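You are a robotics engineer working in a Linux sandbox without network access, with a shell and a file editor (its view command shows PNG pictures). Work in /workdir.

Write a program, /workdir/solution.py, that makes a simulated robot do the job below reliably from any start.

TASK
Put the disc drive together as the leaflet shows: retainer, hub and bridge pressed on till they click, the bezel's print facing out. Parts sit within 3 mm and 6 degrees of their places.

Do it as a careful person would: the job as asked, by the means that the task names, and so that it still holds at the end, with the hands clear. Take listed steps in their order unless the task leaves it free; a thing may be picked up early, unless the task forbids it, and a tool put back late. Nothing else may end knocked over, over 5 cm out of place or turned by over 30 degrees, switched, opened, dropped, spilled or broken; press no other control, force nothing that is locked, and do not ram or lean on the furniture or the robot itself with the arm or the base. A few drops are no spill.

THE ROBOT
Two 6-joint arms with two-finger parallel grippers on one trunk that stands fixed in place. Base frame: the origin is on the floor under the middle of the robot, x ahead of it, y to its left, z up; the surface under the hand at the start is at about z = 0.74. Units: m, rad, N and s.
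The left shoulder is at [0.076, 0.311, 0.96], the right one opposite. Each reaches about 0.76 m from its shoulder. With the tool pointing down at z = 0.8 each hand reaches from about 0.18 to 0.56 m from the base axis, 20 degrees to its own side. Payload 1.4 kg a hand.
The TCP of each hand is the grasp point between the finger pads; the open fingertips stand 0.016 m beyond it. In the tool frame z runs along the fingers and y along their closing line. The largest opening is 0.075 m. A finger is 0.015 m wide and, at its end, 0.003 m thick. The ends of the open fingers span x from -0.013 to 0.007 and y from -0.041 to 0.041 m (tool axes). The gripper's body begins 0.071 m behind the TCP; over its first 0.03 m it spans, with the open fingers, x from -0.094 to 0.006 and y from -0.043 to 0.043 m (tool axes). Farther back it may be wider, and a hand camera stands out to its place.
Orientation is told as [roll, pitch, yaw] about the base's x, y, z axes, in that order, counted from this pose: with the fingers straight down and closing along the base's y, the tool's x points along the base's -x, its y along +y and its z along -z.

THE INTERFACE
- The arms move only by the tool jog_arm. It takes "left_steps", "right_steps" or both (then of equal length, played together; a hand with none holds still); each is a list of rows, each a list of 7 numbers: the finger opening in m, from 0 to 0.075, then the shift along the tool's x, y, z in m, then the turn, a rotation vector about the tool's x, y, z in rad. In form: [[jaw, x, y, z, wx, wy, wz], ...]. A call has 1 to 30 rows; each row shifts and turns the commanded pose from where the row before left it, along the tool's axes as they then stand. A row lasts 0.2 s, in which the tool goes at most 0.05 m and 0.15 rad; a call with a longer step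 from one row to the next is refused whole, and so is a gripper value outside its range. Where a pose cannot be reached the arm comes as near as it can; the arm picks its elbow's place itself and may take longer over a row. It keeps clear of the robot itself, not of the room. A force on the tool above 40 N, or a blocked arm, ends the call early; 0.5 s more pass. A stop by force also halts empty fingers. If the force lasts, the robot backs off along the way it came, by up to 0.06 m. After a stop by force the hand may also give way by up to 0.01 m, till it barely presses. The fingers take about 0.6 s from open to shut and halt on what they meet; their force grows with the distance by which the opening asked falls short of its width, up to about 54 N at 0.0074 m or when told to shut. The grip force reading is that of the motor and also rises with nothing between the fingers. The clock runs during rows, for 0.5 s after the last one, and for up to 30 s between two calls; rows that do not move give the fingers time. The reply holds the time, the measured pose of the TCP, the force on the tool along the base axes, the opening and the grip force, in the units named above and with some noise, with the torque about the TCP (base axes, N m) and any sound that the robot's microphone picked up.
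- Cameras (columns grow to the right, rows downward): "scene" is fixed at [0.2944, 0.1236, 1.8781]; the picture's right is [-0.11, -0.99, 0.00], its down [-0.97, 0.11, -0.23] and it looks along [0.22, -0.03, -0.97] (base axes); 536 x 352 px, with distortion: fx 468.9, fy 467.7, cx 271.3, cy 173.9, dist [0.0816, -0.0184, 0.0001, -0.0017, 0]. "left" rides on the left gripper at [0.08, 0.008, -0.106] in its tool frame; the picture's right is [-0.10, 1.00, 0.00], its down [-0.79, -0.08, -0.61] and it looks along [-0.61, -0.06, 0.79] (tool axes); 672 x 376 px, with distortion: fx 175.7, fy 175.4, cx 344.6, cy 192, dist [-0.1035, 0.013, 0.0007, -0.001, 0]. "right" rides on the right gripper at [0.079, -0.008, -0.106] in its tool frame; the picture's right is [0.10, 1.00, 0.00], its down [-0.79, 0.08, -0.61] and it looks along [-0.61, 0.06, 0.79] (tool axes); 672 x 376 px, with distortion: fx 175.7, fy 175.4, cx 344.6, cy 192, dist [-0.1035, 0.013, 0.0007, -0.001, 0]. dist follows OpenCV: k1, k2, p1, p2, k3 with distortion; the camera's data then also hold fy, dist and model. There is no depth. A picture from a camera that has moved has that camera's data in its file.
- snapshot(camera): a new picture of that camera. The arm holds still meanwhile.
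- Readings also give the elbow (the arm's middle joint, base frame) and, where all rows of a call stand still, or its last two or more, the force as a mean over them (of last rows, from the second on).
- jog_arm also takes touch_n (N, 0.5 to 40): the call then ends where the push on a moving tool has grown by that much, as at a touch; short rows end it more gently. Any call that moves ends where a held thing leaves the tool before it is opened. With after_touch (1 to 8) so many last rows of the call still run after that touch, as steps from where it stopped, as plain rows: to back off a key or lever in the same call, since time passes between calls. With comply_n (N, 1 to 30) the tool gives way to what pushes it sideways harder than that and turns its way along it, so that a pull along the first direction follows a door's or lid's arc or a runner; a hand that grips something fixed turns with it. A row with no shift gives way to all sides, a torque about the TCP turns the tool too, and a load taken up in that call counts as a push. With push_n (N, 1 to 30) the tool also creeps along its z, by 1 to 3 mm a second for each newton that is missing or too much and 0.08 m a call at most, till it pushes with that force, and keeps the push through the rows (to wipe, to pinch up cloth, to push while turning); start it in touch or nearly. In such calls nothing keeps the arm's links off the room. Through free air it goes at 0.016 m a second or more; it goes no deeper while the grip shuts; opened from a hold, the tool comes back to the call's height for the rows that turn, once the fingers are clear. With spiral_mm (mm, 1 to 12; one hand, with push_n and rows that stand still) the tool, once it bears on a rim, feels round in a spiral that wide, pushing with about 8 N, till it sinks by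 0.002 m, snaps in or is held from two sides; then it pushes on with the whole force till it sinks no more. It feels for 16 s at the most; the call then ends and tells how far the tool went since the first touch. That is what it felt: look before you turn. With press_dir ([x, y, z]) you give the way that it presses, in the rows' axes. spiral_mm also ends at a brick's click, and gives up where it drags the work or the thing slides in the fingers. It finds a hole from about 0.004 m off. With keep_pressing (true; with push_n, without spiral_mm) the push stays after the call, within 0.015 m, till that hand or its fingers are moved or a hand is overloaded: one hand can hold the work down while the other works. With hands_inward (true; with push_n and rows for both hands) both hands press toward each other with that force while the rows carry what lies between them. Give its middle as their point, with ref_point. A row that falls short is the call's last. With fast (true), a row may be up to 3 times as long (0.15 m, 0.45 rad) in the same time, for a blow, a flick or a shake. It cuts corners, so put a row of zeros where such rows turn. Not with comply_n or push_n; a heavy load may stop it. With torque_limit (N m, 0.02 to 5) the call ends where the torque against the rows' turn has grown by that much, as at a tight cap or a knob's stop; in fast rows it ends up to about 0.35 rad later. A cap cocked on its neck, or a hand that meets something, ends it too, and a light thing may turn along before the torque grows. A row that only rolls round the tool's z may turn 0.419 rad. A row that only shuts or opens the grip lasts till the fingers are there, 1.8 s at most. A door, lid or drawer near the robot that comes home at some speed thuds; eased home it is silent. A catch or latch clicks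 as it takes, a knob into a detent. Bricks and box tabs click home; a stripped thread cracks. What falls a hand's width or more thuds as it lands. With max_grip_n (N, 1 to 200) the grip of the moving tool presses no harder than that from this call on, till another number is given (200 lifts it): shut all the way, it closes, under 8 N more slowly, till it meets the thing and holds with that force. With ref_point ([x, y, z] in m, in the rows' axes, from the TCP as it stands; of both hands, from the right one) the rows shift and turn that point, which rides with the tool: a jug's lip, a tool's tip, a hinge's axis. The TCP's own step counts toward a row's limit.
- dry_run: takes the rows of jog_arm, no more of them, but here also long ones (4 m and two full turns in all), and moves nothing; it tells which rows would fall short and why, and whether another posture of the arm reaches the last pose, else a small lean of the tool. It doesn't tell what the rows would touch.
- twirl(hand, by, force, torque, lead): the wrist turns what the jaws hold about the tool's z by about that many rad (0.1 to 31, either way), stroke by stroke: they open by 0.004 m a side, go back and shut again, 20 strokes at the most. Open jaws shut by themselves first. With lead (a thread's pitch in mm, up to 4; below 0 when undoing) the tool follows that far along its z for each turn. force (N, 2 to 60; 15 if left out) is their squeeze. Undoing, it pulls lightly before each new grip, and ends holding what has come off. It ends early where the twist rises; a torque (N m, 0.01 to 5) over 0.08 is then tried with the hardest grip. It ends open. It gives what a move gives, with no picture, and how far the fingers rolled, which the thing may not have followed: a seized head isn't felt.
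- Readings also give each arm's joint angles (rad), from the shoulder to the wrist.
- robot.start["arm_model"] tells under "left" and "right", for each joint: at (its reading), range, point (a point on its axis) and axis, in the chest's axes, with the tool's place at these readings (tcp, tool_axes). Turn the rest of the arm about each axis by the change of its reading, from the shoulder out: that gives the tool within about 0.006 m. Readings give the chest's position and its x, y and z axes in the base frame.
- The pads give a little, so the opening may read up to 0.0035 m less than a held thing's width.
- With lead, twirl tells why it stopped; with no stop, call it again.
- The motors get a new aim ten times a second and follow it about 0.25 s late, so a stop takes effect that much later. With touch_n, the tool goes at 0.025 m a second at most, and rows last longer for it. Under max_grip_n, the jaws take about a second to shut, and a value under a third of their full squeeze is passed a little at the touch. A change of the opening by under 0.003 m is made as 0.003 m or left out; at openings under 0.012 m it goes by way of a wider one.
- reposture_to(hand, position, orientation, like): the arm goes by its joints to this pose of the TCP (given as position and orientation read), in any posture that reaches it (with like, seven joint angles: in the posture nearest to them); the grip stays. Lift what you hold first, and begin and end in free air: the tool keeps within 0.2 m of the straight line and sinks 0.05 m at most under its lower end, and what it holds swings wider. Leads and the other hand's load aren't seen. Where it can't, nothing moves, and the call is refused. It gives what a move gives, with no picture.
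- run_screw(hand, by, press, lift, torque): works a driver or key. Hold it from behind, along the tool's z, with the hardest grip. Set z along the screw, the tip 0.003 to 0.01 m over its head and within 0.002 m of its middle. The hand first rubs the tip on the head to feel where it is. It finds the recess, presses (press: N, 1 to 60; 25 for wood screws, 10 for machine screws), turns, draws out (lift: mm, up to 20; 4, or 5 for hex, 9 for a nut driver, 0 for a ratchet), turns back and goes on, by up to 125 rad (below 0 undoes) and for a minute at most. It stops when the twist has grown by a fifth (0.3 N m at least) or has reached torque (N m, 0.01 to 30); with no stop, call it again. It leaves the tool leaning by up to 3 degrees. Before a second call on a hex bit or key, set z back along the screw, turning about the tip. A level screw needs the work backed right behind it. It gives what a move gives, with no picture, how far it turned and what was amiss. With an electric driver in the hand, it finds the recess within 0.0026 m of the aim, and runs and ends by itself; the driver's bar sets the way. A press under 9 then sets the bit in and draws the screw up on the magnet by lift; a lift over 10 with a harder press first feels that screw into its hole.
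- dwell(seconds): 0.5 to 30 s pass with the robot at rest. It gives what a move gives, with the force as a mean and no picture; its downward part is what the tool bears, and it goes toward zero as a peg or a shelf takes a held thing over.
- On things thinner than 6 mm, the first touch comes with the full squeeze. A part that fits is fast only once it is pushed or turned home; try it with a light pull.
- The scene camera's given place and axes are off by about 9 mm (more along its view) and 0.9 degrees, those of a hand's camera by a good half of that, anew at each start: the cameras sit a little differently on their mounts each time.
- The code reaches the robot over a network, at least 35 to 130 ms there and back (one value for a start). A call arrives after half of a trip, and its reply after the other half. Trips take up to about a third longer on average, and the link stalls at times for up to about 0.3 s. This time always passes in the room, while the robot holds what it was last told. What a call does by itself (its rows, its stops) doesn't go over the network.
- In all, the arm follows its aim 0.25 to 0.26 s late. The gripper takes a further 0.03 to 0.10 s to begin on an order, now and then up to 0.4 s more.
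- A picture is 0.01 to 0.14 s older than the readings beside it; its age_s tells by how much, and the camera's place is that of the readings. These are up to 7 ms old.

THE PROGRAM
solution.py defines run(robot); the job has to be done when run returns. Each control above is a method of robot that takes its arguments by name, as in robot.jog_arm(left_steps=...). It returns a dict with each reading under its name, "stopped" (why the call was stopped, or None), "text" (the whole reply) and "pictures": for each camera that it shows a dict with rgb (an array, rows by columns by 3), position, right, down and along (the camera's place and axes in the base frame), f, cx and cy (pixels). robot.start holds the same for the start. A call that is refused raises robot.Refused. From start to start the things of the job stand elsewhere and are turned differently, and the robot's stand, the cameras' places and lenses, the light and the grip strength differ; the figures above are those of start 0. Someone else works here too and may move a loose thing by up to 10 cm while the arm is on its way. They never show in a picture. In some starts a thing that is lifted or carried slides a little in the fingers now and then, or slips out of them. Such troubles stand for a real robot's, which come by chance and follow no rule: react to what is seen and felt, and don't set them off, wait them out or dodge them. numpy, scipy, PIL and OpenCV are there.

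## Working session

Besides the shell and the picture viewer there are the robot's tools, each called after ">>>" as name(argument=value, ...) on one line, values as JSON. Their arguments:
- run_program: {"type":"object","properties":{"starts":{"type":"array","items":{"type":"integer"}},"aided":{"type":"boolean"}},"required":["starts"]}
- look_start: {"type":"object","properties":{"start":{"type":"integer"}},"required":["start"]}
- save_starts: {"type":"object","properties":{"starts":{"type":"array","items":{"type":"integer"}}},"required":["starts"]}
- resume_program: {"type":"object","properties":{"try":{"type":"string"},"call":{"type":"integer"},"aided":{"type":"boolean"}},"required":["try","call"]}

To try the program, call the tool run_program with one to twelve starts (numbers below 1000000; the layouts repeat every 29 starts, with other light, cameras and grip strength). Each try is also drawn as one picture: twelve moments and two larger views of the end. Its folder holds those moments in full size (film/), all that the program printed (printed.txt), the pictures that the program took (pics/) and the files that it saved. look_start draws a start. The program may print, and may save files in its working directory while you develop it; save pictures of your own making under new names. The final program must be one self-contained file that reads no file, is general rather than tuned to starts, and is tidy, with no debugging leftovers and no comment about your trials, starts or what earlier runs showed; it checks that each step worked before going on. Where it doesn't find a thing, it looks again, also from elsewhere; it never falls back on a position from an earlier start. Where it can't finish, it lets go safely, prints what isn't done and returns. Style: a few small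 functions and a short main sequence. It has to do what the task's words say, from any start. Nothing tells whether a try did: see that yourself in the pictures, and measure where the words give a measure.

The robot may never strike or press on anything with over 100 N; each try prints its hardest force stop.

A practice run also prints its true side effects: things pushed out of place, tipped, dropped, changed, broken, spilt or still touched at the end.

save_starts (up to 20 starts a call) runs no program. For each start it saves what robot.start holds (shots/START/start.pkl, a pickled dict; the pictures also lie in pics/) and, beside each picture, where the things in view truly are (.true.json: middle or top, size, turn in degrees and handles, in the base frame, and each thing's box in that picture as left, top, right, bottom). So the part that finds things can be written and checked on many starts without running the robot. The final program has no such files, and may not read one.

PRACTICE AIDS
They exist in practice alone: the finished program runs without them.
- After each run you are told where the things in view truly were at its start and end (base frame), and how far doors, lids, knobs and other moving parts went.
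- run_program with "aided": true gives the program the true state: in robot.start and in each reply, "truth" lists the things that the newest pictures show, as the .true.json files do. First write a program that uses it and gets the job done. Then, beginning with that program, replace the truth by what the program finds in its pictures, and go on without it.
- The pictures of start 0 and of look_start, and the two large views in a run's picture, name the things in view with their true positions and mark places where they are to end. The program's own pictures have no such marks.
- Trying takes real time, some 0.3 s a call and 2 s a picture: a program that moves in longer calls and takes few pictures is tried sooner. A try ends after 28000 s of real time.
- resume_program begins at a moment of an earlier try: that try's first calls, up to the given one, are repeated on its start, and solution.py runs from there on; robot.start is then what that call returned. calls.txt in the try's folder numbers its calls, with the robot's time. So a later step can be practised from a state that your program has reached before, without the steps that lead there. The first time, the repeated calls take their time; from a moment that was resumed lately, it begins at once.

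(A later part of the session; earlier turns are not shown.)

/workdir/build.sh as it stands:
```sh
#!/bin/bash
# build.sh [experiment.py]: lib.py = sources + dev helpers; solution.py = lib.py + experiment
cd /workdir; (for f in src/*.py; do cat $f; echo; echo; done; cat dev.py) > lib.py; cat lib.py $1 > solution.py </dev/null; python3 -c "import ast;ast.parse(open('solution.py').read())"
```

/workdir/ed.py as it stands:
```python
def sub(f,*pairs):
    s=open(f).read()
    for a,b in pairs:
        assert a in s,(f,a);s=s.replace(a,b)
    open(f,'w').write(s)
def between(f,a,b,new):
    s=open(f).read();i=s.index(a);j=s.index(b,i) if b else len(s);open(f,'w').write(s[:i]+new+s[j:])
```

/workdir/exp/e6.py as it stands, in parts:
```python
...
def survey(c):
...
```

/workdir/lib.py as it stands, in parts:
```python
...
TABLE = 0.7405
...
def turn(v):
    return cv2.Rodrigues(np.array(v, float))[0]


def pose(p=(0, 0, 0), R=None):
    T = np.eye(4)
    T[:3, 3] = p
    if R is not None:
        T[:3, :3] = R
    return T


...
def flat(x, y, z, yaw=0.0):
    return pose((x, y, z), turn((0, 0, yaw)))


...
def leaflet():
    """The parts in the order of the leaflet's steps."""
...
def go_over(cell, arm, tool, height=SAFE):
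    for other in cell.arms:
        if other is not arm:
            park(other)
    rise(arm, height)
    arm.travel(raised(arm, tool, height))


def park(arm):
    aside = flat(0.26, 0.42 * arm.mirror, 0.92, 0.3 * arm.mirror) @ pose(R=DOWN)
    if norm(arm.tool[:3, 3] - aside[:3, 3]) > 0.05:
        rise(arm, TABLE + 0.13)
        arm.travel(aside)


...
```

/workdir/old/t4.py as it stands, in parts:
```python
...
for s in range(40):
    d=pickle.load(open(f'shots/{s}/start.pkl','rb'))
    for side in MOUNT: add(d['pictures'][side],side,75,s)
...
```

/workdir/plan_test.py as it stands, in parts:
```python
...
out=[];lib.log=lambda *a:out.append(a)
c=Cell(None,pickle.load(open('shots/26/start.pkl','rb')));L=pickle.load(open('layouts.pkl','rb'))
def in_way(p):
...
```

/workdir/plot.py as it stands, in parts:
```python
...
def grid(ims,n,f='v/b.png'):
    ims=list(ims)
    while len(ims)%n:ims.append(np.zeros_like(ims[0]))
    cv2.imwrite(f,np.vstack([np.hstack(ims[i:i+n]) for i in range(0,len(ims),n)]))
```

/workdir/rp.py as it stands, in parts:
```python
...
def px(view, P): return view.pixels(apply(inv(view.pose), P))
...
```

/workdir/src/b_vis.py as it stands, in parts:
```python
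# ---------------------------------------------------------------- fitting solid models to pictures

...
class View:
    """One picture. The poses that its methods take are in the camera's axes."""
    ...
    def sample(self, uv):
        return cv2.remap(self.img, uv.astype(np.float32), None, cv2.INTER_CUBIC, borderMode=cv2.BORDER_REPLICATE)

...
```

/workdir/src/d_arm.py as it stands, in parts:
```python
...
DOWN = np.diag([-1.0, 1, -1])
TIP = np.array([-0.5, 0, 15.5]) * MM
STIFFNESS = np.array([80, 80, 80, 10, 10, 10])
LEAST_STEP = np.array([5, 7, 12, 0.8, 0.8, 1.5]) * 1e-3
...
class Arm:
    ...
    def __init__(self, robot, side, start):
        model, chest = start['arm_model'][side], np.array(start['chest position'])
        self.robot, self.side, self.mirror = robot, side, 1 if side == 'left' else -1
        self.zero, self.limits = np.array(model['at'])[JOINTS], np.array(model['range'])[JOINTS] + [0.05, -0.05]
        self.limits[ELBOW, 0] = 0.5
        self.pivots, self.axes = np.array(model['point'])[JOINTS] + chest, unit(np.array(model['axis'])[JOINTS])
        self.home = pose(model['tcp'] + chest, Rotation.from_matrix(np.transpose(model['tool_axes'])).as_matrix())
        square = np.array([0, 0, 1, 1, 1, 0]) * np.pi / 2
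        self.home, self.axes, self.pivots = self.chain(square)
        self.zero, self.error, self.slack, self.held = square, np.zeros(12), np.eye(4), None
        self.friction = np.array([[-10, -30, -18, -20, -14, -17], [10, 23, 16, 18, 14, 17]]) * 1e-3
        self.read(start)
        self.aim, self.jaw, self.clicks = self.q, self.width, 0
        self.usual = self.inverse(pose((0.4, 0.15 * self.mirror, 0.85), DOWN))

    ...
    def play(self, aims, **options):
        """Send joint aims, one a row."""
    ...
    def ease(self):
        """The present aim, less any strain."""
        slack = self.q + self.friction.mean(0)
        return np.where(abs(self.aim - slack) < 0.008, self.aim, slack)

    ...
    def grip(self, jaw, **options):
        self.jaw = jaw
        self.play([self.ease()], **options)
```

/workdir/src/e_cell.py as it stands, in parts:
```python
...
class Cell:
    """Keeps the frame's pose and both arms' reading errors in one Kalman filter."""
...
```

View /workdir/v/b.png

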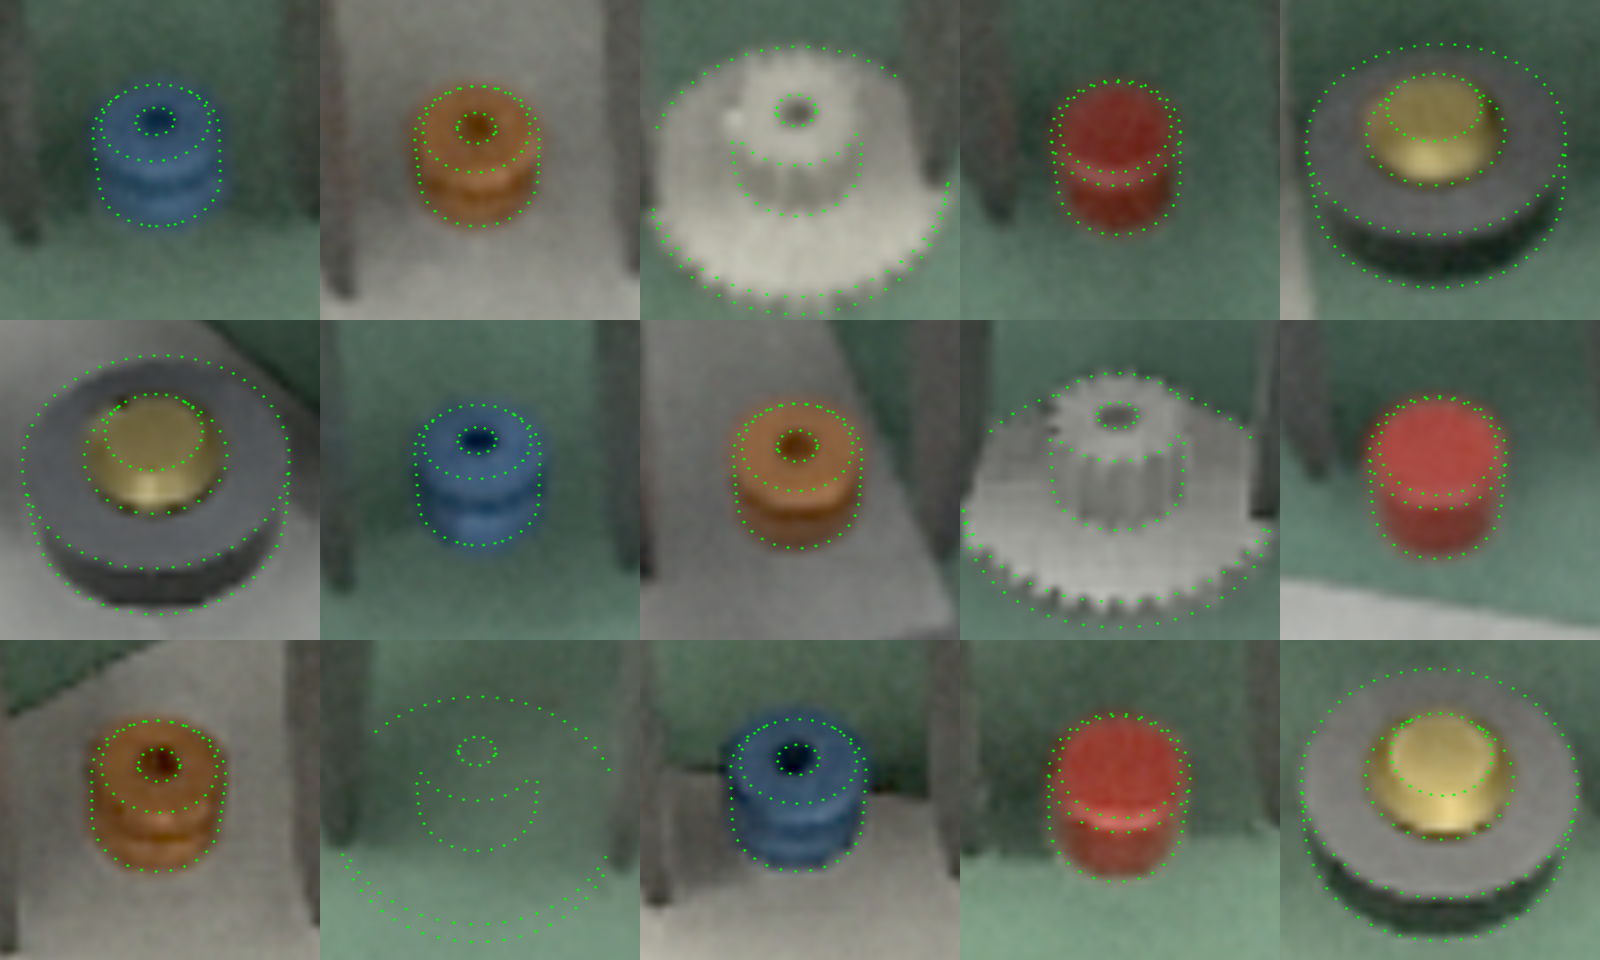

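```bash
cd /workdir && cat > an.py <<'E'
from rp import *
L=pickle.load(open('layouts.pkl','rb'));ims=[]
P=np.array([t['centre'] for s in L for t in L[s] if any(t['name'].endswith(p.name) for p in leaflet())]);print(np.percentile(P,[0,2,50,98,100],axis=0)*1e3)
for s in range(0,30):
    v=View(pickle.load(open(f'shots/{s}/start.pkl','rb'))['pictures']['scene']);p=pickle.load(open(f'shots/{s}/start.pkl','rb'))['pictures']['scene']
    v.pose=pose(p['position'],np.transpose([p[k] for k in('right','down','along')]))
    x,y=np.mgrid[.9:.15:-.004,.64:-.64:-.004]
    im=(np.clip(v.sample(px(v,np.dstack([x,y,0*x+TABLE]))),0,1)**.8*255).astype(np.uint8)[...,::-1].copy();cv2.putText(im,str(s),(150,180),0,.5,(0,255,255));ims.append(im)
    if s<8:print(p['position'],p['f'])
grid(ims,5)
E
python3 an.py
```

```text
[[ 237.   -373.    744.  ]
 [ 273.38 -336.16  745.  ]
 [ 457.     -1.    747.  ]
 [ 721.62  359.78  755.  ]
 [ 749.    435.    755.  ]]
[0.29 0.12 1.88] 468.9
[0.04 0.69 1.11] 468.9
[0.23 0.3  1.8 ] 423.0
[0.11 0.96 1.55] 468.9
[0.17 0.78 1.39] 437.5
[0.16 0.87 1.33] 456.9
[0.28 0.62 1.64] 468.9
[ 0.05 -0.76  1.4 ] 452.3
```

View /workdir/v/b.png

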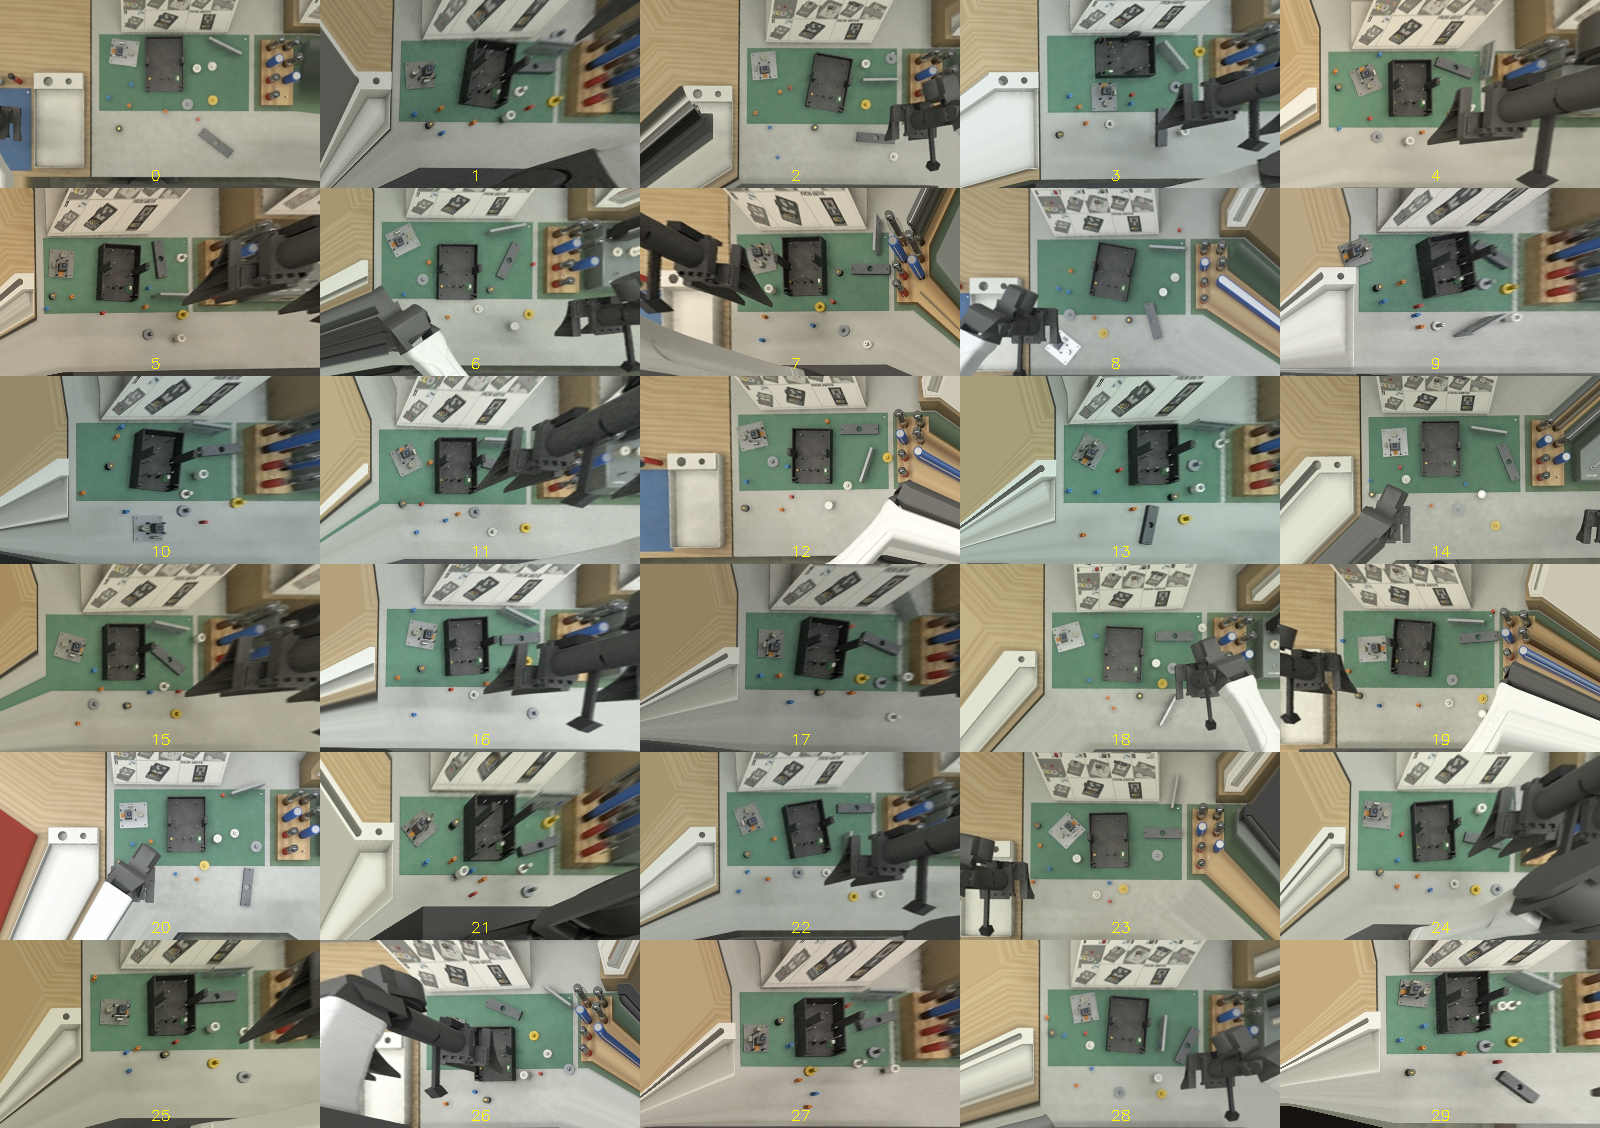

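```bash
cd /workdir && python3 - <<'E'
from ed import *
sub('src/d_arm.py',("self.q, self.width, 0","self.q, WIDE, 0"),("STIFFNESS =","WIDE = 0.075\nSTIFFNESS ="),
("""        self.jaw = jaw
        self.play([self.ease()], **options)""","""        self.jaw = min(jaw, WIDE)
        self.play([self.ease()] * (3 if jaw else 8), **options)"""))
E
cat > exp/e7.py <<'E'
def run(robot):
    c=Cell(robot,robot.start);out=[]
    def shot(a):
        r=robot.snapshot(camera=a.side if a else 'scene')
        out.append(dict(side=a and a.side,q=a and a.q,width=a and a.width,picture=list(r['pictures'].values())[0],truth=r['truth']))
    for a in c.arms:park(a)
    shot(None)
    for a in c.arms:
        for x,y,pitch,yaw in ((.36,.3,0,0),(.62,.3,-.6,0),(.48,.19,-.2,-.2),(.6,.09,-.7,-.35),(.36,.08,0,-.4)):
            go_over(c,a,flat(x,y*a.mirror,.9,yaw*a.mirror)@pose(R=turn((0,pitch,0))@DOWN)@pose(-TIP),.9);shot(a)
    pickle.dump((robot.start,out),open('survey.pkl','wb'))
E
./build.sh exp/e7.py
```

```text
(no output)
```

>>> run_program(starts=[58,59,60,61,62,63,64,65,66,67,68,69], aided=true)

```text
start 58: the program ran to its end; ended at 42 s after 37 calls; force stops 0; side effects: none; picture: runs/015_start58/film.png
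truly, at the start (base frame, m): drive frame middle [0.634, -0.019, 0.768], turned -89.0 degrees; orange damper middle [0.448, -0.024, 0.747], turned -49.0 degrees; orange damper middle [0.47, 0.12, 0.747], turned 56.0 degrees; blue damper middle [0.501, 0.201, 0.747], turned -97.0 degrees; blue damper middle [0.553, 0.112, 0.747], turned -164.0 degrees; white gear middle [0.628, -0.211, 0.748], turned 176.0 degrees; yellow gear middle [0.493, -0.214, 0.748], turned -45.0 degrees; grey gear middle [0.476, -0.113, 0.748], turned 113.0 degrees; laser deck middle [0.681, 0.14, 0.752], turned -8.0 degrees; white disc clamp middle [0.616, -0.147, 0.75], turned -52.0 degrees; front bezel middle [0.702, -0.255, 0.755], turned 64.0 degrees; red gear retainer middle [0.417, -0.157, 0.745], turned -68.0 degrees; black spindle hub middle [0.379, 0.16, 0.746], turned -156.0 degrees; clamp bridge middle [0.323, -0.228, 0.744], turned 52.0 degrees; white caddy middle [0.41, 0.395, 0.756], turned -90.0 degrees; small red valve middle [0.504, -0.431, 0.784], turned -82.0 degrees
truly, at the end (base frame, m): drive frame middle [0.634, -0.019, 0.768], turned -89.0 degrees; orange damper middle [0.448, -0.024, 0.747], turned -49.0 degrees; orange damper middle [0.47, 0.12, 0.747], turned 56.0 degrees; blue damper middle [0.501, 0.201, 0.747], turned -97.0 degrees; blue damper middle [0.553, 0.112, 0.747], turned -164.0 degrees; white gear middle [0.628, -0.211, 0.748], turned 176.0 degrees; yellow gear middle [0.493, -0.214, 0.748], turned -45.0 degrees; grey gear middle [0.476, -0.113, 0.748], turned 113.0 degrees; laser deck middle [0.681, 0.14, 0.752], turned -8.0 degrees; white disc clamp middle [0.616, -0.147, 0.75], turned -52.0 degrees; front bezel middle [0.702, -0.255, 0.755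], turned 64.0 degrees; red gear retainer middle [0.417, -0.157, 0.745], turned -68.0 degrees; black spindle hub middle [0.379, 0.16, 0.746], turned -156.0 degrees; clamp bridge middle [0.323, -0.228, 0.744], turned 52.0 degrees; white caddy middle [0.41, 0.395, 0.756], turned -90.0 degrees; red lens brush middle [0.565, 0.555, 0.79], turned 90.0 degrees

start 59: the program ran to its end; ended at 38 s after 35 calls; force stops 0; side effects: none; picture: runs/015_start59/film.png
truly, at the start (base frame, m): drive frame middle [0.563, 0.026, 0.768], turned -97.0 degrees; orange damper middle [0.392, 0.06, 0.745], turned 9.0 degrees; orange damper middle [0.442, 0.19, 0.747], turned -86.0 degrees; blue damper middle [0.352, 0.179, 0.745], turned 125.0 degrees; blue damper middle [0.421, 0.289, 0.747], turned -28.0 degrees; white gear middle [0.512, -0.114, 0.748], turned 126.0 degrees; yellow gear middle [0.477, -0.248, 0.748], turned -24.0 degrees; grey gear middle [0.723, -0.251, 0.748], turned 99.0 degrees; laser deck middle [0.574, 0.269, 0.752], turned -174.0 degrees; white disc clamp middle [0.41, -0.059, 0.75], turned -67.0 degrees; front bezel middle [0.659, -0.196, 0.755], turned -95.0 degrees; red gear retainer middle [0.449, -0.15, 0.747], turned 38.0 degrees; black spindle hub middle [0.384, 0.226, 0.746], turned 126.0 degrees; clamp bridge middle [0.601, -0.161, 0.745], turned -90.0 degrees; small red valve middle [0.454, -0.331, 0.784], turned -82.0 degrees; blue can capacitor middle [0.518, -0.395, 0.79], turned -72.0 degrees
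truly, at the end (base frame, m): drive frame middle [0.563, 0.026, 0.768], turned -97.0 degrees; orange damper middle [0.392, 0.06, 0.745], turned 9.0 degrees; orange damper middle [0.442, 0.19, 0.747], turned -86.0 degrees; blue damper middle [0.352, 0.179, 0.745], turned 125.0 degrees; blue damper middle [0.421, 0.289, 0.747], turned -28.0 degrees; white gear middle [0.512, -0.114, 0.748], turned 126.0 degrees; yellow gear middle [0.477, -0.248, 0.748], turned -24.0 degrees; grey gear middle [0.723, -0.251, 0.748], turned 99.0 degrees; laser deck middle [0.574, 0.269, 0.752], turned -174.0 degrees; white disc clamp middle [0.41, -0.059, 0.75], turned -67.0 degrees; front bezel middle [0.659, -0.196, 0.755], turned -95.0 degrees; red gear retainer middle [0.449, -0.15, 0.747], turned 38.0 degrees; black spindle hub middle [0.384, 0.226, 0.746], turned 126.0 degrees; clamp bridge middle [0.601, -0.161, 0.745], turned -90.0 degrees; white caddy middle [0.36, 0.495, 0.756], turned -90.0 degrees; small red valve middle [0.454, -0.331, 0.784], turned -82.0 degrees

start 60: the program ran to its end; ended at 39 s after 37 calls; force stops 0; side effects: none; picture: runs/015_start60/film.png
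truly, at the start (base frame, m): drive frame middle [0.562, -0.084, 0.768], turned -100.0 degrees; orange damper middle [0.442, 0.207, 0.747], turned -128.0 degrees; orange damper middle [0.527, 0.109, 0.747], turned 110.0 degrees; blue damper middle [0.385, 0.147, 0.745], turned 126.0 degrees; blue damper middle [0.265, 0.116, 0.745], turned 84.0 degrees; white gear middle [0.271, -0.347, 0.747], turned -174.0 degrees; yellow gear middle [0.479, -0.234, 0.748], turned -83.0 degrees; grey gear middle [0.663, -0.334, 0.748], turned 121.0 degrees; laser deck middle [0.633, 0.173, 0.752], turned 95.0 degrees; white disc clamp middle [0.637, -0.227, 0.75], turned 11.0 degrees; front bezel middle [0.572, -0.281, 0.755], turned -89.0 degrees; red gear retainer middle [0.543, 0.069, 0.747], turned -49.0 degrees; black spindle hub middle [0.385, -0.031, 0.746], turned -111.0 degrees; clamp bridge middle [0.345, -0.274, 0.744], turned -94.0 degrees; white caddy middle [0.36, 0.395, 0.756], turned -90.0 degrees; small red valve middle [0.454, -0.431, 0.784], turned -82.0 degrees
truly, at the end (base frame, m): drive frame middle [0.562, -0.084, 0.768], turned -100.0 degrees; orange damper middle [0.442, 0.207, 0.747], turned -128.0 degrees; orange damper middle [0.527, 0.109, 0.747], turned 110.0 degrees; blue damper middle [0.385, 0.147, 0.745], turned 126.0 degrees; blue damper middle [0.265, 0.116, 0.745], turned 84.0 degrees; white gear middle [0.271, -0.347, 0.747], turned -174.0 degrees; yellow gear middle [0.479, -0.234, 0.748], turned -83.0 degrees; grey gear middle [0.663, -0.334, 0.748], turned 121.0 degrees; laser deck middle [0.633, 0.173, 0.752], turned 95.0 degrees; white disc clamp middle [0.637, -0.227, 0.75], turned 11.0 degrees; front bezel middle [0.572,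 -0.281, 0.755], turned -89.0 degrees; red gear retainer middle [0.543, 0.069, 0.747], turned -49.0 degrees; black spindle hub middle [0.385, -0.031, 0.746], turned -111.0 degrees; clamp bridge middle [0.345, -0.274, 0.744], turned -94.0 degrees; white caddy middle [0.36, 0.395, 0.756], turned -90.0 degrees; red lens brush middle [0.515, 0.555, 0.79], turned 90.0 degrees

start 61: the program ran to its end; ended at 40 s after 37 calls; force stops 0; side effects: none; picture: runs/015_start61/film.png
truly, at the start (base frame, m): drive frame middle [0.659, -0.004, 0.768], turned -179.0 degrees; orange damper middle [0.405, 0.145, 0.745], turned -143.0 degrees; orange damper middle [0.469, 0.174, 0.747], turned -36.0 degrees; blue damper middle [0.48, -0.032, 0.747], turned -56.0 degrees; blue damper middle [0.512, 0.211, 0.747], turned 39.0 degrees; white gear middle [0.402, 0.049, 0.747], turned -47.0 degrees; yellow gear middle [0.685, -0.309, 0.748], turned -55.0 degrees; grey gear middle [0.546, -0.212, 0.748], turned -17.0 degrees; laser deck middle [0.509, 0.07, 0.752], turned -89.0 degrees; white disc clamp middle [0.368, -0.231, 0.748], turned -96.0 degrees; front bezel middle [0.658, -0.183, 0.755], turned 39.0 degrees; red gear retainer middle [0.515, -0.036, 0.747], turned -167.0 degrees; black spindle hub middle [0.361, 0.249, 0.746], turned -13.0 degrees; clamp bridge middle [0.386, -0.153, 0.745], turned -1.0 degrees; small red valve middle [0.504, -0.381, 0.784], turned -82.0 degrees; small red valve middle [0.568, -0.381, 0.784], turned -102.0 degrees
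truly, at the end (base frame, m): drive frame middle [0.659, -0.004, 0.768], turned -179.0 degrees; orange damper middle [0.405, 0.145, 0.745], turned -143.0 degrees; orange damper middle [0.469, 0.174, 0.747], turned -36.0 degrees; blue damper middle [0.48, -0.032, 0.747], turned -56.0 degrees; blue damper middle [0.512, 0.211, 0.747], turned 39.0 degrees; white gear middle [0.402, 0.049, 0.747], turned -47.0 degrees; yellow gear middle [0.685, -0.309, 0.748], turned -55.0 degrees; grey gear middle [0.546, -0.212, 0.748], turned -17.0 degrees; laser deck middle [0.509, 0.07, 0.752], turned -89.0 degrees; white disc clamp middle [0.368, -0.231, 0.748], turned -96.0 degrees; front bezel middle [0.658, -0.183, 0.755], turned 39.0 degrees; red gear retainer middle [0.515, -0.036, 0.747], turned -167.0 degrees; black spindle hub middle [0.361, 0.249, 0.746], turned -13.0 degrees; clamp bridge middle [0.386, -0.153, 0.745], turned -1.0 degrees; white caddy middle [0.41, 0.445, 0.756], turned -90.0 degrees; small red valve middle [0.504, -0.381, 0.784], turned -82.0 degrees

start 62: the program ran to its end; ended at 40 s after 37 calls; force stops 0; side effects: none; picture: runs/015_start62/film.png
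truly, at the start (base frame, m): drive frame middle [0.549, 0.13, 0.768], turned -90.0 degrees; orange damper middle [0.62, 0.417, 0.747], turned 39.0 degrees; orange damper middle [0.379, 0.077, 0.745], turned -31.0 degrees; blue damper middle [0.394, 0.402, 0.746], turned 1.0 degrees; blue damper middle [0.687, 0.242, 0.747], turned 154.0 degrees; white gear middle [0.478, -0.11, 0.748], turned -178.0 degrees; yellow gear middle [0.452, -0.043, 0.748], turned 67.0 degrees; grey gear middle [0.362, 0.25, 0.747], turned 7.0 degrees; laser deck middle [0.589, 0.294, 0.752], turned -69.0 degrees; white disc clamp middle [0.343, 0.134, 0.748], turned 167.0 degrees; front bezel middle [0.656, -0.167, 0.755], turned 171.0 degrees; red gear retainer middle [0.433, 0.282, 0.747], turned 138.0 degrees; black spindle hub middle [0.559, 0.402, 0.748], turned 171.0 degrees; clamp bridge middle [0.634, -0.052, 0.745], turned -111.0 degrees; small red valve middle [0.454, -0.231, 0.784], turned -82.0 degrees; blue can capacitor middle [0.518, -0.295, 0.79], turned -72.0 degrees
truly, at the end (base frame, m): drive frame middle [0.549, 0.13, 0.768], turned -90.0 degrees; orange damper middle [0.62, 0.417, 0.747], turned 39.0 degrees; orange damper middle [0.379, 0.077, 0.745], turned -31.0 degrees; blue damper middle [0.394, 0.402, 0.746], turned 1.0 degrees; blue damper middle [0.687, 0.242, 0.747], turned 154.0 degrees; white gear middle [0.478, -0.11, 0.748], turned -178.0 degrees; yellow gear middle [0.452, -0.043, 0.748], turned 67.0 degrees; grey gear middle [0.362, 0.25, 0.747], turned 7.0 degrees; laser deck middle [0.589, 0.294, 0.752], turned -69.0 degrees; white disc clamp middle [0.343, 0.134, 0.748], turned 167.0 degrees; front bezel middle [0.656, -0.167, 0.755],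 turned 171.0 degrees; red gear retainer middle [0.433, 0.282, 0.747], turned 138.0 degrees; black spindle hub middle [0.559, 0.402, 0.748], turned 171.0 degrees; clamp bridge middle [0.634, -0.052, 0.745], turned -111.0 degrees; small red valve middle [0.454, -0.231, 0.784], turned -82.0 degrees; small red valve middle [0.518, -0.231, 0.784], turned -102.0 degrees

start 63: the program ran to its end; ended at 42 s after 37 calls; force stops 0; side effects: none; picture: runs/015_start63/film.png
truly, at the start (base frame, m): drive frame middle [0.554, 0.147, 0.768], turned -93.0 degrees; orange damper middle [0.463, 0.334, 0.747], turned -170.0 degrees; orange damper middle [0.42, 0.033, 0.747], turned 4.0 degrees; blue damper middle [0.496, 0.018, 0.747], turned -105.0 degrees; blue damper middle [0.417, 0.435, 0.747], turned -149.0 degrees; white gear middle [0.619, -0.124, 0.748], turned -97.0 degrees; yellow gear middle [0.388, -0.127, 0.748], turned 108.0 degrees; grey gear middle [0.31, 0.013, 0.747], turned -18.0 degrees; laser deck middle [0.598, 0.37, 0.752], turned 86.0 degrees; white disc clamp middle [0.291, -0.103, 0.748], turned -14.0 degrees; front bezel middle [0.459, -0.069, 0.755], turned 88.0 degrees; red gear retainer middle [0.397, 0.207, 0.747], turned -86.0 degrees; black spindle hub middle [0.468, 0.409, 0.748], turned 132.0 degrees; clamp bridge middle [0.612, -0.032, 0.745], turned -173.0 degrees; small red valve middle [0.454, -0.231, 0.784], turned -82.0 degrees; small red valve middle [0.518, -0.231, 0.784], turned -102.0 degrees
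truly, at the end (base frame, m): drive frame middle [0.554, 0.147, 0.768], turned -93.0 degrees; orange damper middle [0.463, 0.334, 0.747], turned -170.0 degrees; orange damper middle [0.42, 0.033, 0.747], turned 4.0 degrees; blue damper middle [0.496, 0.018, 0.747], turned -105.0 degrees; blue damper middle [0.417, 0.435, 0.747], turned -149.0 degrees; white gear middle [0.619, -0.124, 0.748], turned -97.0 degrees; yellow gear middle [0.388, -0.127, 0.748], turned 108.0 degrees; grey gear middle [0.31, 0.013, 0.747], turned -18.0 degrees; laser deck middle [0.598, 0.37, 0.752], turned 86.0 degrees; white disc clamp middle [0.291, -0.103, 0.748], turned -14.0 degrees; front bezel middle [0.459, -0.069, 0.755], turned 88.0 degrees; red gear retainer middle [0.397, 0.207, 0.747], turned -86.0 degrees; black spindle hub middle [0.468, 0.409, 0.748], turned 132.0 degrees; clamp bridge middle [0.612, -0.032, 0.745], turned -173.0 degrees; small red valve middle [0.454, -0.231, 0.784], turned -82.0 degrees; small red valve middle [0.518, -0.231, 0.784], turned -102.0 degrees

start 64: the program ran to its end; ended at 39 s after 37 calls; force stops 0; side effects: none; picture: runs/015_start64/film.png
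truly, at the start (base frame, m): drive frame middle [0.553, 0.097, 0.768], turned -90.0 degrees; orange damper middle [0.592, 0.206, 0.747], turned -148.0 degrees; orange damper middle [0.376, 0.129, 0.745], turned 127.0 degrees; blue damper middle [0.381, 0.231, 0.745], turned -175.0 degrees; blue damper middle [0.465, 0.302, 0.747], turned 80.0 degrees; white gear middle [0.41, 0.006, 0.747], turned -96.0 degrees; yellow gear middle [0.389, -0.195, 0.747], turned 5.0 degrees; grey gear middle [0.525, 0.228, 0.748], turned -90.0 degrees; laser deck middle [0.681, 0.307, 0.752], turned 26.0 degrees; white disc clamp middle [0.341, -0.128, 0.748], turned 174.0 degrees; front bezel middle [0.719, -0.089, 0.755], turned -79.0 degrees; red gear retainer middle [0.586, -0.206, 0.747], turned -112.0 degrees; black spindle hub middle [0.486, -0.039, 0.748], turned 28.0 degrees; clamp bridge middle [0.6, -0.109, 0.745], turned -25.0 degrees; small red valve middle [0.504, -0.281, 0.784], turned -82.0 degrees; small red valve middle [0.568, -0.281, 0.784], turned -102.0 degrees
truly, at the end (base frame, m): drive frame middle [0.553, 0.097, 0.768], turned -90.0 degrees; orange damper middle [0.592, 0.206, 0.747], turned -148.0 degrees; orange damper middle [0.376, 0.129, 0.745], turned 127.0 degrees; blue damper middle [0.381, 0.231, 0.745], turned -175.0 degrees; blue damper middle [0.465, 0.302, 0.747], turned 80.0 degrees; white gear middle [0.41, 0.006, 0.747], turned -96.0 degrees; yellow gear middle [0.389, -0.195, 0.747], turned 5.0 degrees; grey gear middle [0.525, 0.228, 0.748], turned -90.0 degrees; laser deck middle [0.681, 0.307, 0.752], turned 26.0 degrees; white disc clamp middle [0.341, -0.128, 0.748], turned 174.0 degrees; front bezel middle [0.719, -0.089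, 0.755], turned -79.0 degrees; red gear retainer middle [0.586, -0.206, 0.747], turned -112.0 degrees; black spindle hub middle [0.486, -0.039, 0.748], turned 28.0 degrees; clamp bridge middle [0.6, -0.109, 0.745], turned -25.0 degrees; small red valve middle [0.504, -0.281, 0.784], turned -82.0 degrees; white caddy middle [0.41, 0.545, 0.756], turned -90.0 degrees

start 65: the program ran to its end; ended at 39 s after 37 calls; force stops 0; side effects: none; picture: runs/015_start65/film.png
truly, at the start (base frame, m): drive frame middle [0.566, -0.042, 0.768], turned -89.0 degrees; orange damper middle [0.474, 0.196, 0.747], turned -60.0 degrees; orange damper middle [0.377, 0.125, 0.745], turned -154.0 degrees; blue damper middle [0.286, 0.137, 0.745], turned 136.0 degrees; blue damper middle [0.343, -0.064, 0.745], turned 19.0 degrees; white gear middle [0.268, -0.276, 0.747], turned -172.0 degrees; yellow gear middle [0.414, -0.092, 0.748], turned -177.0 degrees; grey gear middle [0.323, -0.181, 0.747], turned 95.0 degrees; laser deck middle [0.606, 0.138, 0.752], turned -78.0 degrees; white disc clamp middle [0.479, 0.093, 0.75], turned -104.0 degrees; front bezel middle [0.681, -0.324, 0.755], turned -3.0 degrees; red gear retainer middle [0.432, -0.145, 0.747], turned -176.0 degrees; black spindle hub middle [0.548, -0.168, 0.748], turned -145.0 degrees; clamp bridge middle [0.558, -0.292, 0.745], turned -91.0 degrees; white caddy middle [0.36, 0.395, 0.756], turned -90.0 degrees; small red valve middle [0.454, -0.431, 0.784], turned -82.0 degrees
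truly, at the end (base frame, m): drive frame middle [0.566, -0.042, 0.768], turned -89.0 degrees; orange damper middle [0.474, 0.196, 0.747], turned -60.0 degrees; orange damper middle [0.377, 0.125, 0.745], turned -154.0 degrees; blue damper middle [0.286, 0.137, 0.745], turned 136.0 degrees; blue damper middle [0.343, -0.064, 0.745], turned 19.0 degrees; white gear middle [0.268, -0.276, 0.747], turned -172.0 degrees; yellow gear middle [0.414, -0.092, 0.748], turned -177.0 degrees; grey gear middle [0.323, -0.181, 0.747], turned 95.0 degrees; laser deck middle [0.606, 0.138, 0.752], turned -78.0 degrees; white disc clamp middle [0.479, 0.093, 0.75], turned -104.0 degrees; front bezel middle [0.681, -0.324, 0.755], turned -3.0 degrees; red gear retainer middle [0.432, -0.145, 0.747], turned -176.0 degrees; black spindle hub middle [0.548, -0.168, 0.748], turned -145.0 degrees; clamp bridge middle [0.558, -0.292, 0.745], turned -91.0 degrees; white caddy middle [0.36, 0.395, 0.756], turned -90.0 degrees; red lens brush middle [0.515, 0.555, 0.79], turned 90.0 degrees

start 66: the program ran to its end; ended at 42 s after 37 calls; force stops 0; side effects: none; picture: runs/015_start66/film.png
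truly, at the start (base frame, m): drive frame middle [0.57, 0.031, 0.768], turned -101.0 degrees; orange damper middle [0.576, 0.2, 0.747], turned 158.0 degrees; orange damper middle [0.388, 0.108, 0.745], turned 19.0 degrees; blue damper middle [0.491, 0.209, 0.747], turned 45.0 degrees; blue damper middle [0.505, 0.25, 0.747], turned 41.0 degrees; white gear middle [0.549, -0.218, 0.748], turned -11.0 degrees; yellow gear middle [0.325, 0.072, 0.747], turned 55.0 degrees; grey gear middle [0.401, 0.208, 0.748], turned 17.0 degrees; laser deck middle [0.268, 0.236, 0.751], turned -39.0 degrees; white disc clamp middle [0.488, -0.171, 0.75], turned 101.0 degrees; front bezel middle [0.662, -0.188, 0.755], turned -93.0 degrees; red gear retainer middle [0.739, -0.235, 0.745], turned 77.0 degrees; black spindle hub middle [0.378, -0.032, 0.746], turned -61.0 degrees; clamp bridge middle [0.374, -0.13, 0.745], turned 15.0 degrees; small red valve middle [0.454, -0.331, 0.784], turned -82.0 degrees; blue can capacitor middle [0.518, -0.395, 0.79], turned -72.0 degrees
truly, at the end (base frame, m): drive frame middle [0.57, 0.031, 0.768], turned -101.0 degrees; orange damper middle [0.576, 0.2, 0.747], turned 158.0 degrees; orange damper middle [0.388, 0.108, 0.745], turned 19.0 degrees; blue damper middle [0.491, 0.209, 0.747], turned 45.0 degrees; blue damper middle [0.505, 0.25, 0.747], turned 41.0 degrees; white gear middle [0.549, -0.218, 0.748], turned -11.0 degrees; yellow gear middle [0.325, 0.072, 0.747], turned 55.0 degrees; grey gear middle [0.401, 0.208, 0.748], turned 17.0 degrees; laser deck middle [0.268, 0.236, 0.751], turned -39.0 degrees; white disc clamp middle [0.488, -0.171, 0.75], turned 101.0 degrees; front bezel middle [0.662, -0.188, 0.755], turned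 -93.0 degrees; black spindle hub middle [0.378, -0.032, 0.746], turned -61.0 degrees; clamp bridge middle [0.374, -0.13, 0.745], turned 15.0 degrees; white caddy middle [0.36, 0.495, 0.756], turned -90.0 degrees; small red valve middle [0.454, -0.331, 0.784], turned -82.0 degrees; small red valve middle [0.518, -0.331, 0.784], turned -102.0 degrees

start 67: the program ran to its end; ended at 40 s after 37 calls; force stops 0; side effects: none; picture: runs/015_start67/film.png
truly, at the start (base frame, m): drive frame middle [0.567, 0.033, 0.768], turned -81.0 degrees; orange damper middle [0.509, 0.188, 0.747], turned 51.0 degrees; orange damper middle [0.339, 0.111, 0.745], turned 167.0 degrees; blue damper middle [0.436, 0.257, 0.747], turned 25.0 degrees; blue damper middle [0.384, 0.128, 0.745], turned -162.0 degrees; white gear middle [0.343, 0.041, 0.747], turned 147.0 degrees; yellow gear middle [0.485, -0.226, 0.748], turned -175.0 degrees; grey gear middle [0.505, -0.139, 0.748], turned -80.0 degrees; laser deck middle [0.629, 0.356, 0.752], turned 18.0 degrees; white disc clamp middle [0.367, -0.221, 0.748], turned 110.0 degrees; front bezel middle [0.338, -0.09, 0.754], turned 120.0 degrees; red gear retainer middle [0.418, 0.123, 0.747], turned -136.0 degrees; black spindle hub middle [0.491, 0.276, 0.748], turned 69.0 degrees; clamp bridge middle [0.615, -0.16, 0.745], turned -122.0 degrees; white caddy middle [0.36, 0.495, 0.756], turned -90.0 degrees; red lens brush middle [0.515, 0.655, 0.79], turned 90.0 degrees
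truly, at the end (base frame, m): drive frame middle [0.567, 0.033, 0.768], turned -81.0 degrees; orange damper middle [0.509, 0.188, 0.747], turned 51.0 degrees; orange damper middle [0.339, 0.111, 0.745], turned 167.0 degrees; blue damper middle [0.436, 0.257, 0.747], turned 25.0 degrees; blue damper middle [0.384, 0.128, 0.745], turned -162.0 degrees; white gear middle [0.343, 0.041, 0.747], turned 147.0 degrees; yellow gear middle [0.485, -0.226, 0.748], turned -175.0 degrees; grey gear middle [0.505, -0.139, 0.748], turned -80.0 degrees; laser deck middle [0.629, 0.356, 0.752], turned 18.0 degrees; white disc clamp middle [0.367, -0.221, 0.748], turned 110.0 degrees; front bezel middle [0.338, -0.09, 0.754], turned 120.0 degrees; red gear retainer middle [0.418, 0.123, 0.747], turned -136.0 degrees; black spindle hub middle [0.491, 0.276, 0.748], turned 69.0 degrees; clamp bridge middle [0.615, -0.16, 0.745], turned -122.0 degrees; white caddy middle [0.36, 0.495, 0.756], turned -90.0 degrees; small red valve middle [0.454, -0.331, 0.784], turned -82.0 degrees

start 68: the program ran to its end; ended at 39 s after 37 calls; force stops 0; side effects: none; picture: runs/015_start68/film.png
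truly, at the start (base frame, m): drive frame middle [0.547, 0.053, 0.768], turned -96.0 degrees; orange damper middle [0.428, 0.324, 0.747], turned -64.0 degrees; orange damper middle [0.643, 0.195, 0.747], turned -61.0 degrees; blue damper middle [0.357, 0.157, 0.745], turned -160.0 degrees; blue damper middle [0.681, 0.176, 0.747], turned 122.0 degrees; white gear middle [0.425, -0.071, 0.748], turned -168.0 degrees; yellow gear middle [0.392, -0.268, 0.748], turned 84.0 degrees; grey gear middle [0.361, -0.069, 0.747], turned -150.0 degrees; laser deck middle [0.293, 0.067, 0.751], turned -179.0 degrees; white disc clamp middle [0.495, -0.111, 0.75], turned 115.0 degrees; front bezel middle [0.667, -0.122, 0.755], turned -98.0 degrees; red gear retainer middle [0.317, -0.138, 0.745], turned -118.0 degrees; black spindle hub middle [0.531, 0.219, 0.748], turned -137.0 degrees; clamp bridge middle [0.594, -0.2, 0.745], turned -85.0 degrees; small red valve middle [0.454, -0.331, 0.784], turned -82.0 degrees; blue can capacitor middle [0.518, -0.395, 0.79], turned -72.0 degrees
truly, at the end (base frame, m): drive frame middle [0.547, 0.053, 0.768], turned -96.0 degrees; orange damper middle [0.428, 0.324, 0.747], turned -64.0 degrees; orange damper middle [0.643, 0.195, 0.747], turned -61.0 degrees; blue damper middle [0.357, 0.157, 0.745], turned -160.0 degrees; blue damper middle [0.681, 0.176, 0.747], turned 122.0 degrees; white gear middle [0.425, -0.071, 0.748], turned -168.0 degrees; yellow gear middle [0.392, -0.268, 0.748], turned 84.0 degrees; grey gear middle [0.361, -0.069, 0.747], turned -150.0 degrees; laser deck middle [0.293, 0.067, 0.751], turned -179.0 degrees; white disc clamp middle [0.495, -0.111, 0.75], turned 115.0 degrees; front bezel middle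 [0.667, -0.122, 0.755], turned -98.0 degrees; red gear retainer middle [0.317, -0.138, 0.745], turned -118.0 degrees; black spindle hub middle [0.531, 0.219, 0.748], turned -137.0 degrees; clamp bridge middle [0.594, -0.2, 0.745], turned -85.0 degrees; white caddy middle [0.36, 0.495, 0.756], turned -90.0 degrees; small red valve middle [0.454, -0.331, 0.784], turned -82.0 degrees

start 69: the program ran to its end; ended at 40 s after 37 calls; force stops 0; side effects: none; picture: runs/015_start69/film.png
truly, at the start (base frame, m): drive frame middle [0.548, 0.09, 0.768], turned -90.0 degrees; orange damper middle [0.564, 0.189, 0.747], turned 90.0 degrees; orange damper middle [0.358, 0.075, 0.745], turned 177.0 degrees; blue damper middle [0.284, 0.242, 0.745], turned 86.0 degrees; blue damper middle [0.333, 0.125, 0.745], turned -171.0 degrees; white gear middle [0.287, -0.065, 0.747], turned -44.0 degrees; yellow gear middle [0.303, -0.201, 0.747], turned -103.0 degrees; grey gear middle [0.367, 0.003, 0.747], turned -18.0 degrees; laser deck middle [0.579, 0.281, 0.752], turned -64.0 degrees; white disc clamp middle [0.574, -0.216, 0.749], turned 111.0 degrees; front bezel middle [0.641, -0.076, 0.755], turned -92.0 degrees; red gear retainer middle [0.398, 0.222, 0.747], turned 93.0 degrees; black spindle hub middle [0.398, 0.298, 0.748], turned -25.0 degrees; clamp bridge middle [0.549, -0.099, 0.745], turned 76.0 degrees; small red valve middle [0.454, -0.281, 0.784], turned -82.0 degrees; small red valve middle [0.518, -0.281, 0.784], turned -102.0 degrees
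truly, at the end (base frame, m): drive frame middle [0.548, 0.09, 0.768], turned -90.0 degrees; orange damper middle [0.564, 0.189, 0.747], turned 90.0 degrees; orange damper middle [0.358, 0.075, 0.745], turned 177.0 degrees; blue damper middle [0.284, 0.242, 0.745], turned 86.0 degrees; blue damper middle [0.333, 0.125, 0.745], turned -171.0 degrees; white gear middle [0.287, -0.065, 0.747], turned -44.0 degrees; yellow gear middle [0.303, -0.201, 0.747], turned -103.0 degrees; grey gear middle [0.367, 0.003, 0.747], turned -18.0 degrees; laser deck middle [0.579, 0.281, 0.752], turned -64.0 degrees; white disc clamp middle [0.574, -0.216, 0.749], turned 111.0 degrees; front bezel middle [0.641, -0.076, 0.755], turned -92.0 degrees; red gear retainer middle [0.398, 0.222, 0.747], turned 93.0 degrees; black spindle hub middle [0.398, 0.298, 0.748], turned -25.0 degrees; clamp bridge middle [0.549, -0.099, 0.745], turned 76.0 degrees; small red valve middle [0.454, -0.281, 0.784], turned -82.0 degrees; white caddy middle [0.36, 0.545, 0.756], turned -90.0 degrees
```

```bash
cd /workdir && cat > an.py <<'E'
from rp import *
st,out=pickle.load(open('runs/015_start59/survey.pkl','rb'))
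ims=[cv2.resize(o['picture']['rgb'][::-1,::-1,::-1],(536,300),interpolation=cv2.INTER_AREA) for o in out]
grid(ims,3)
E
python3 an.py
```

```text
(no output)
```

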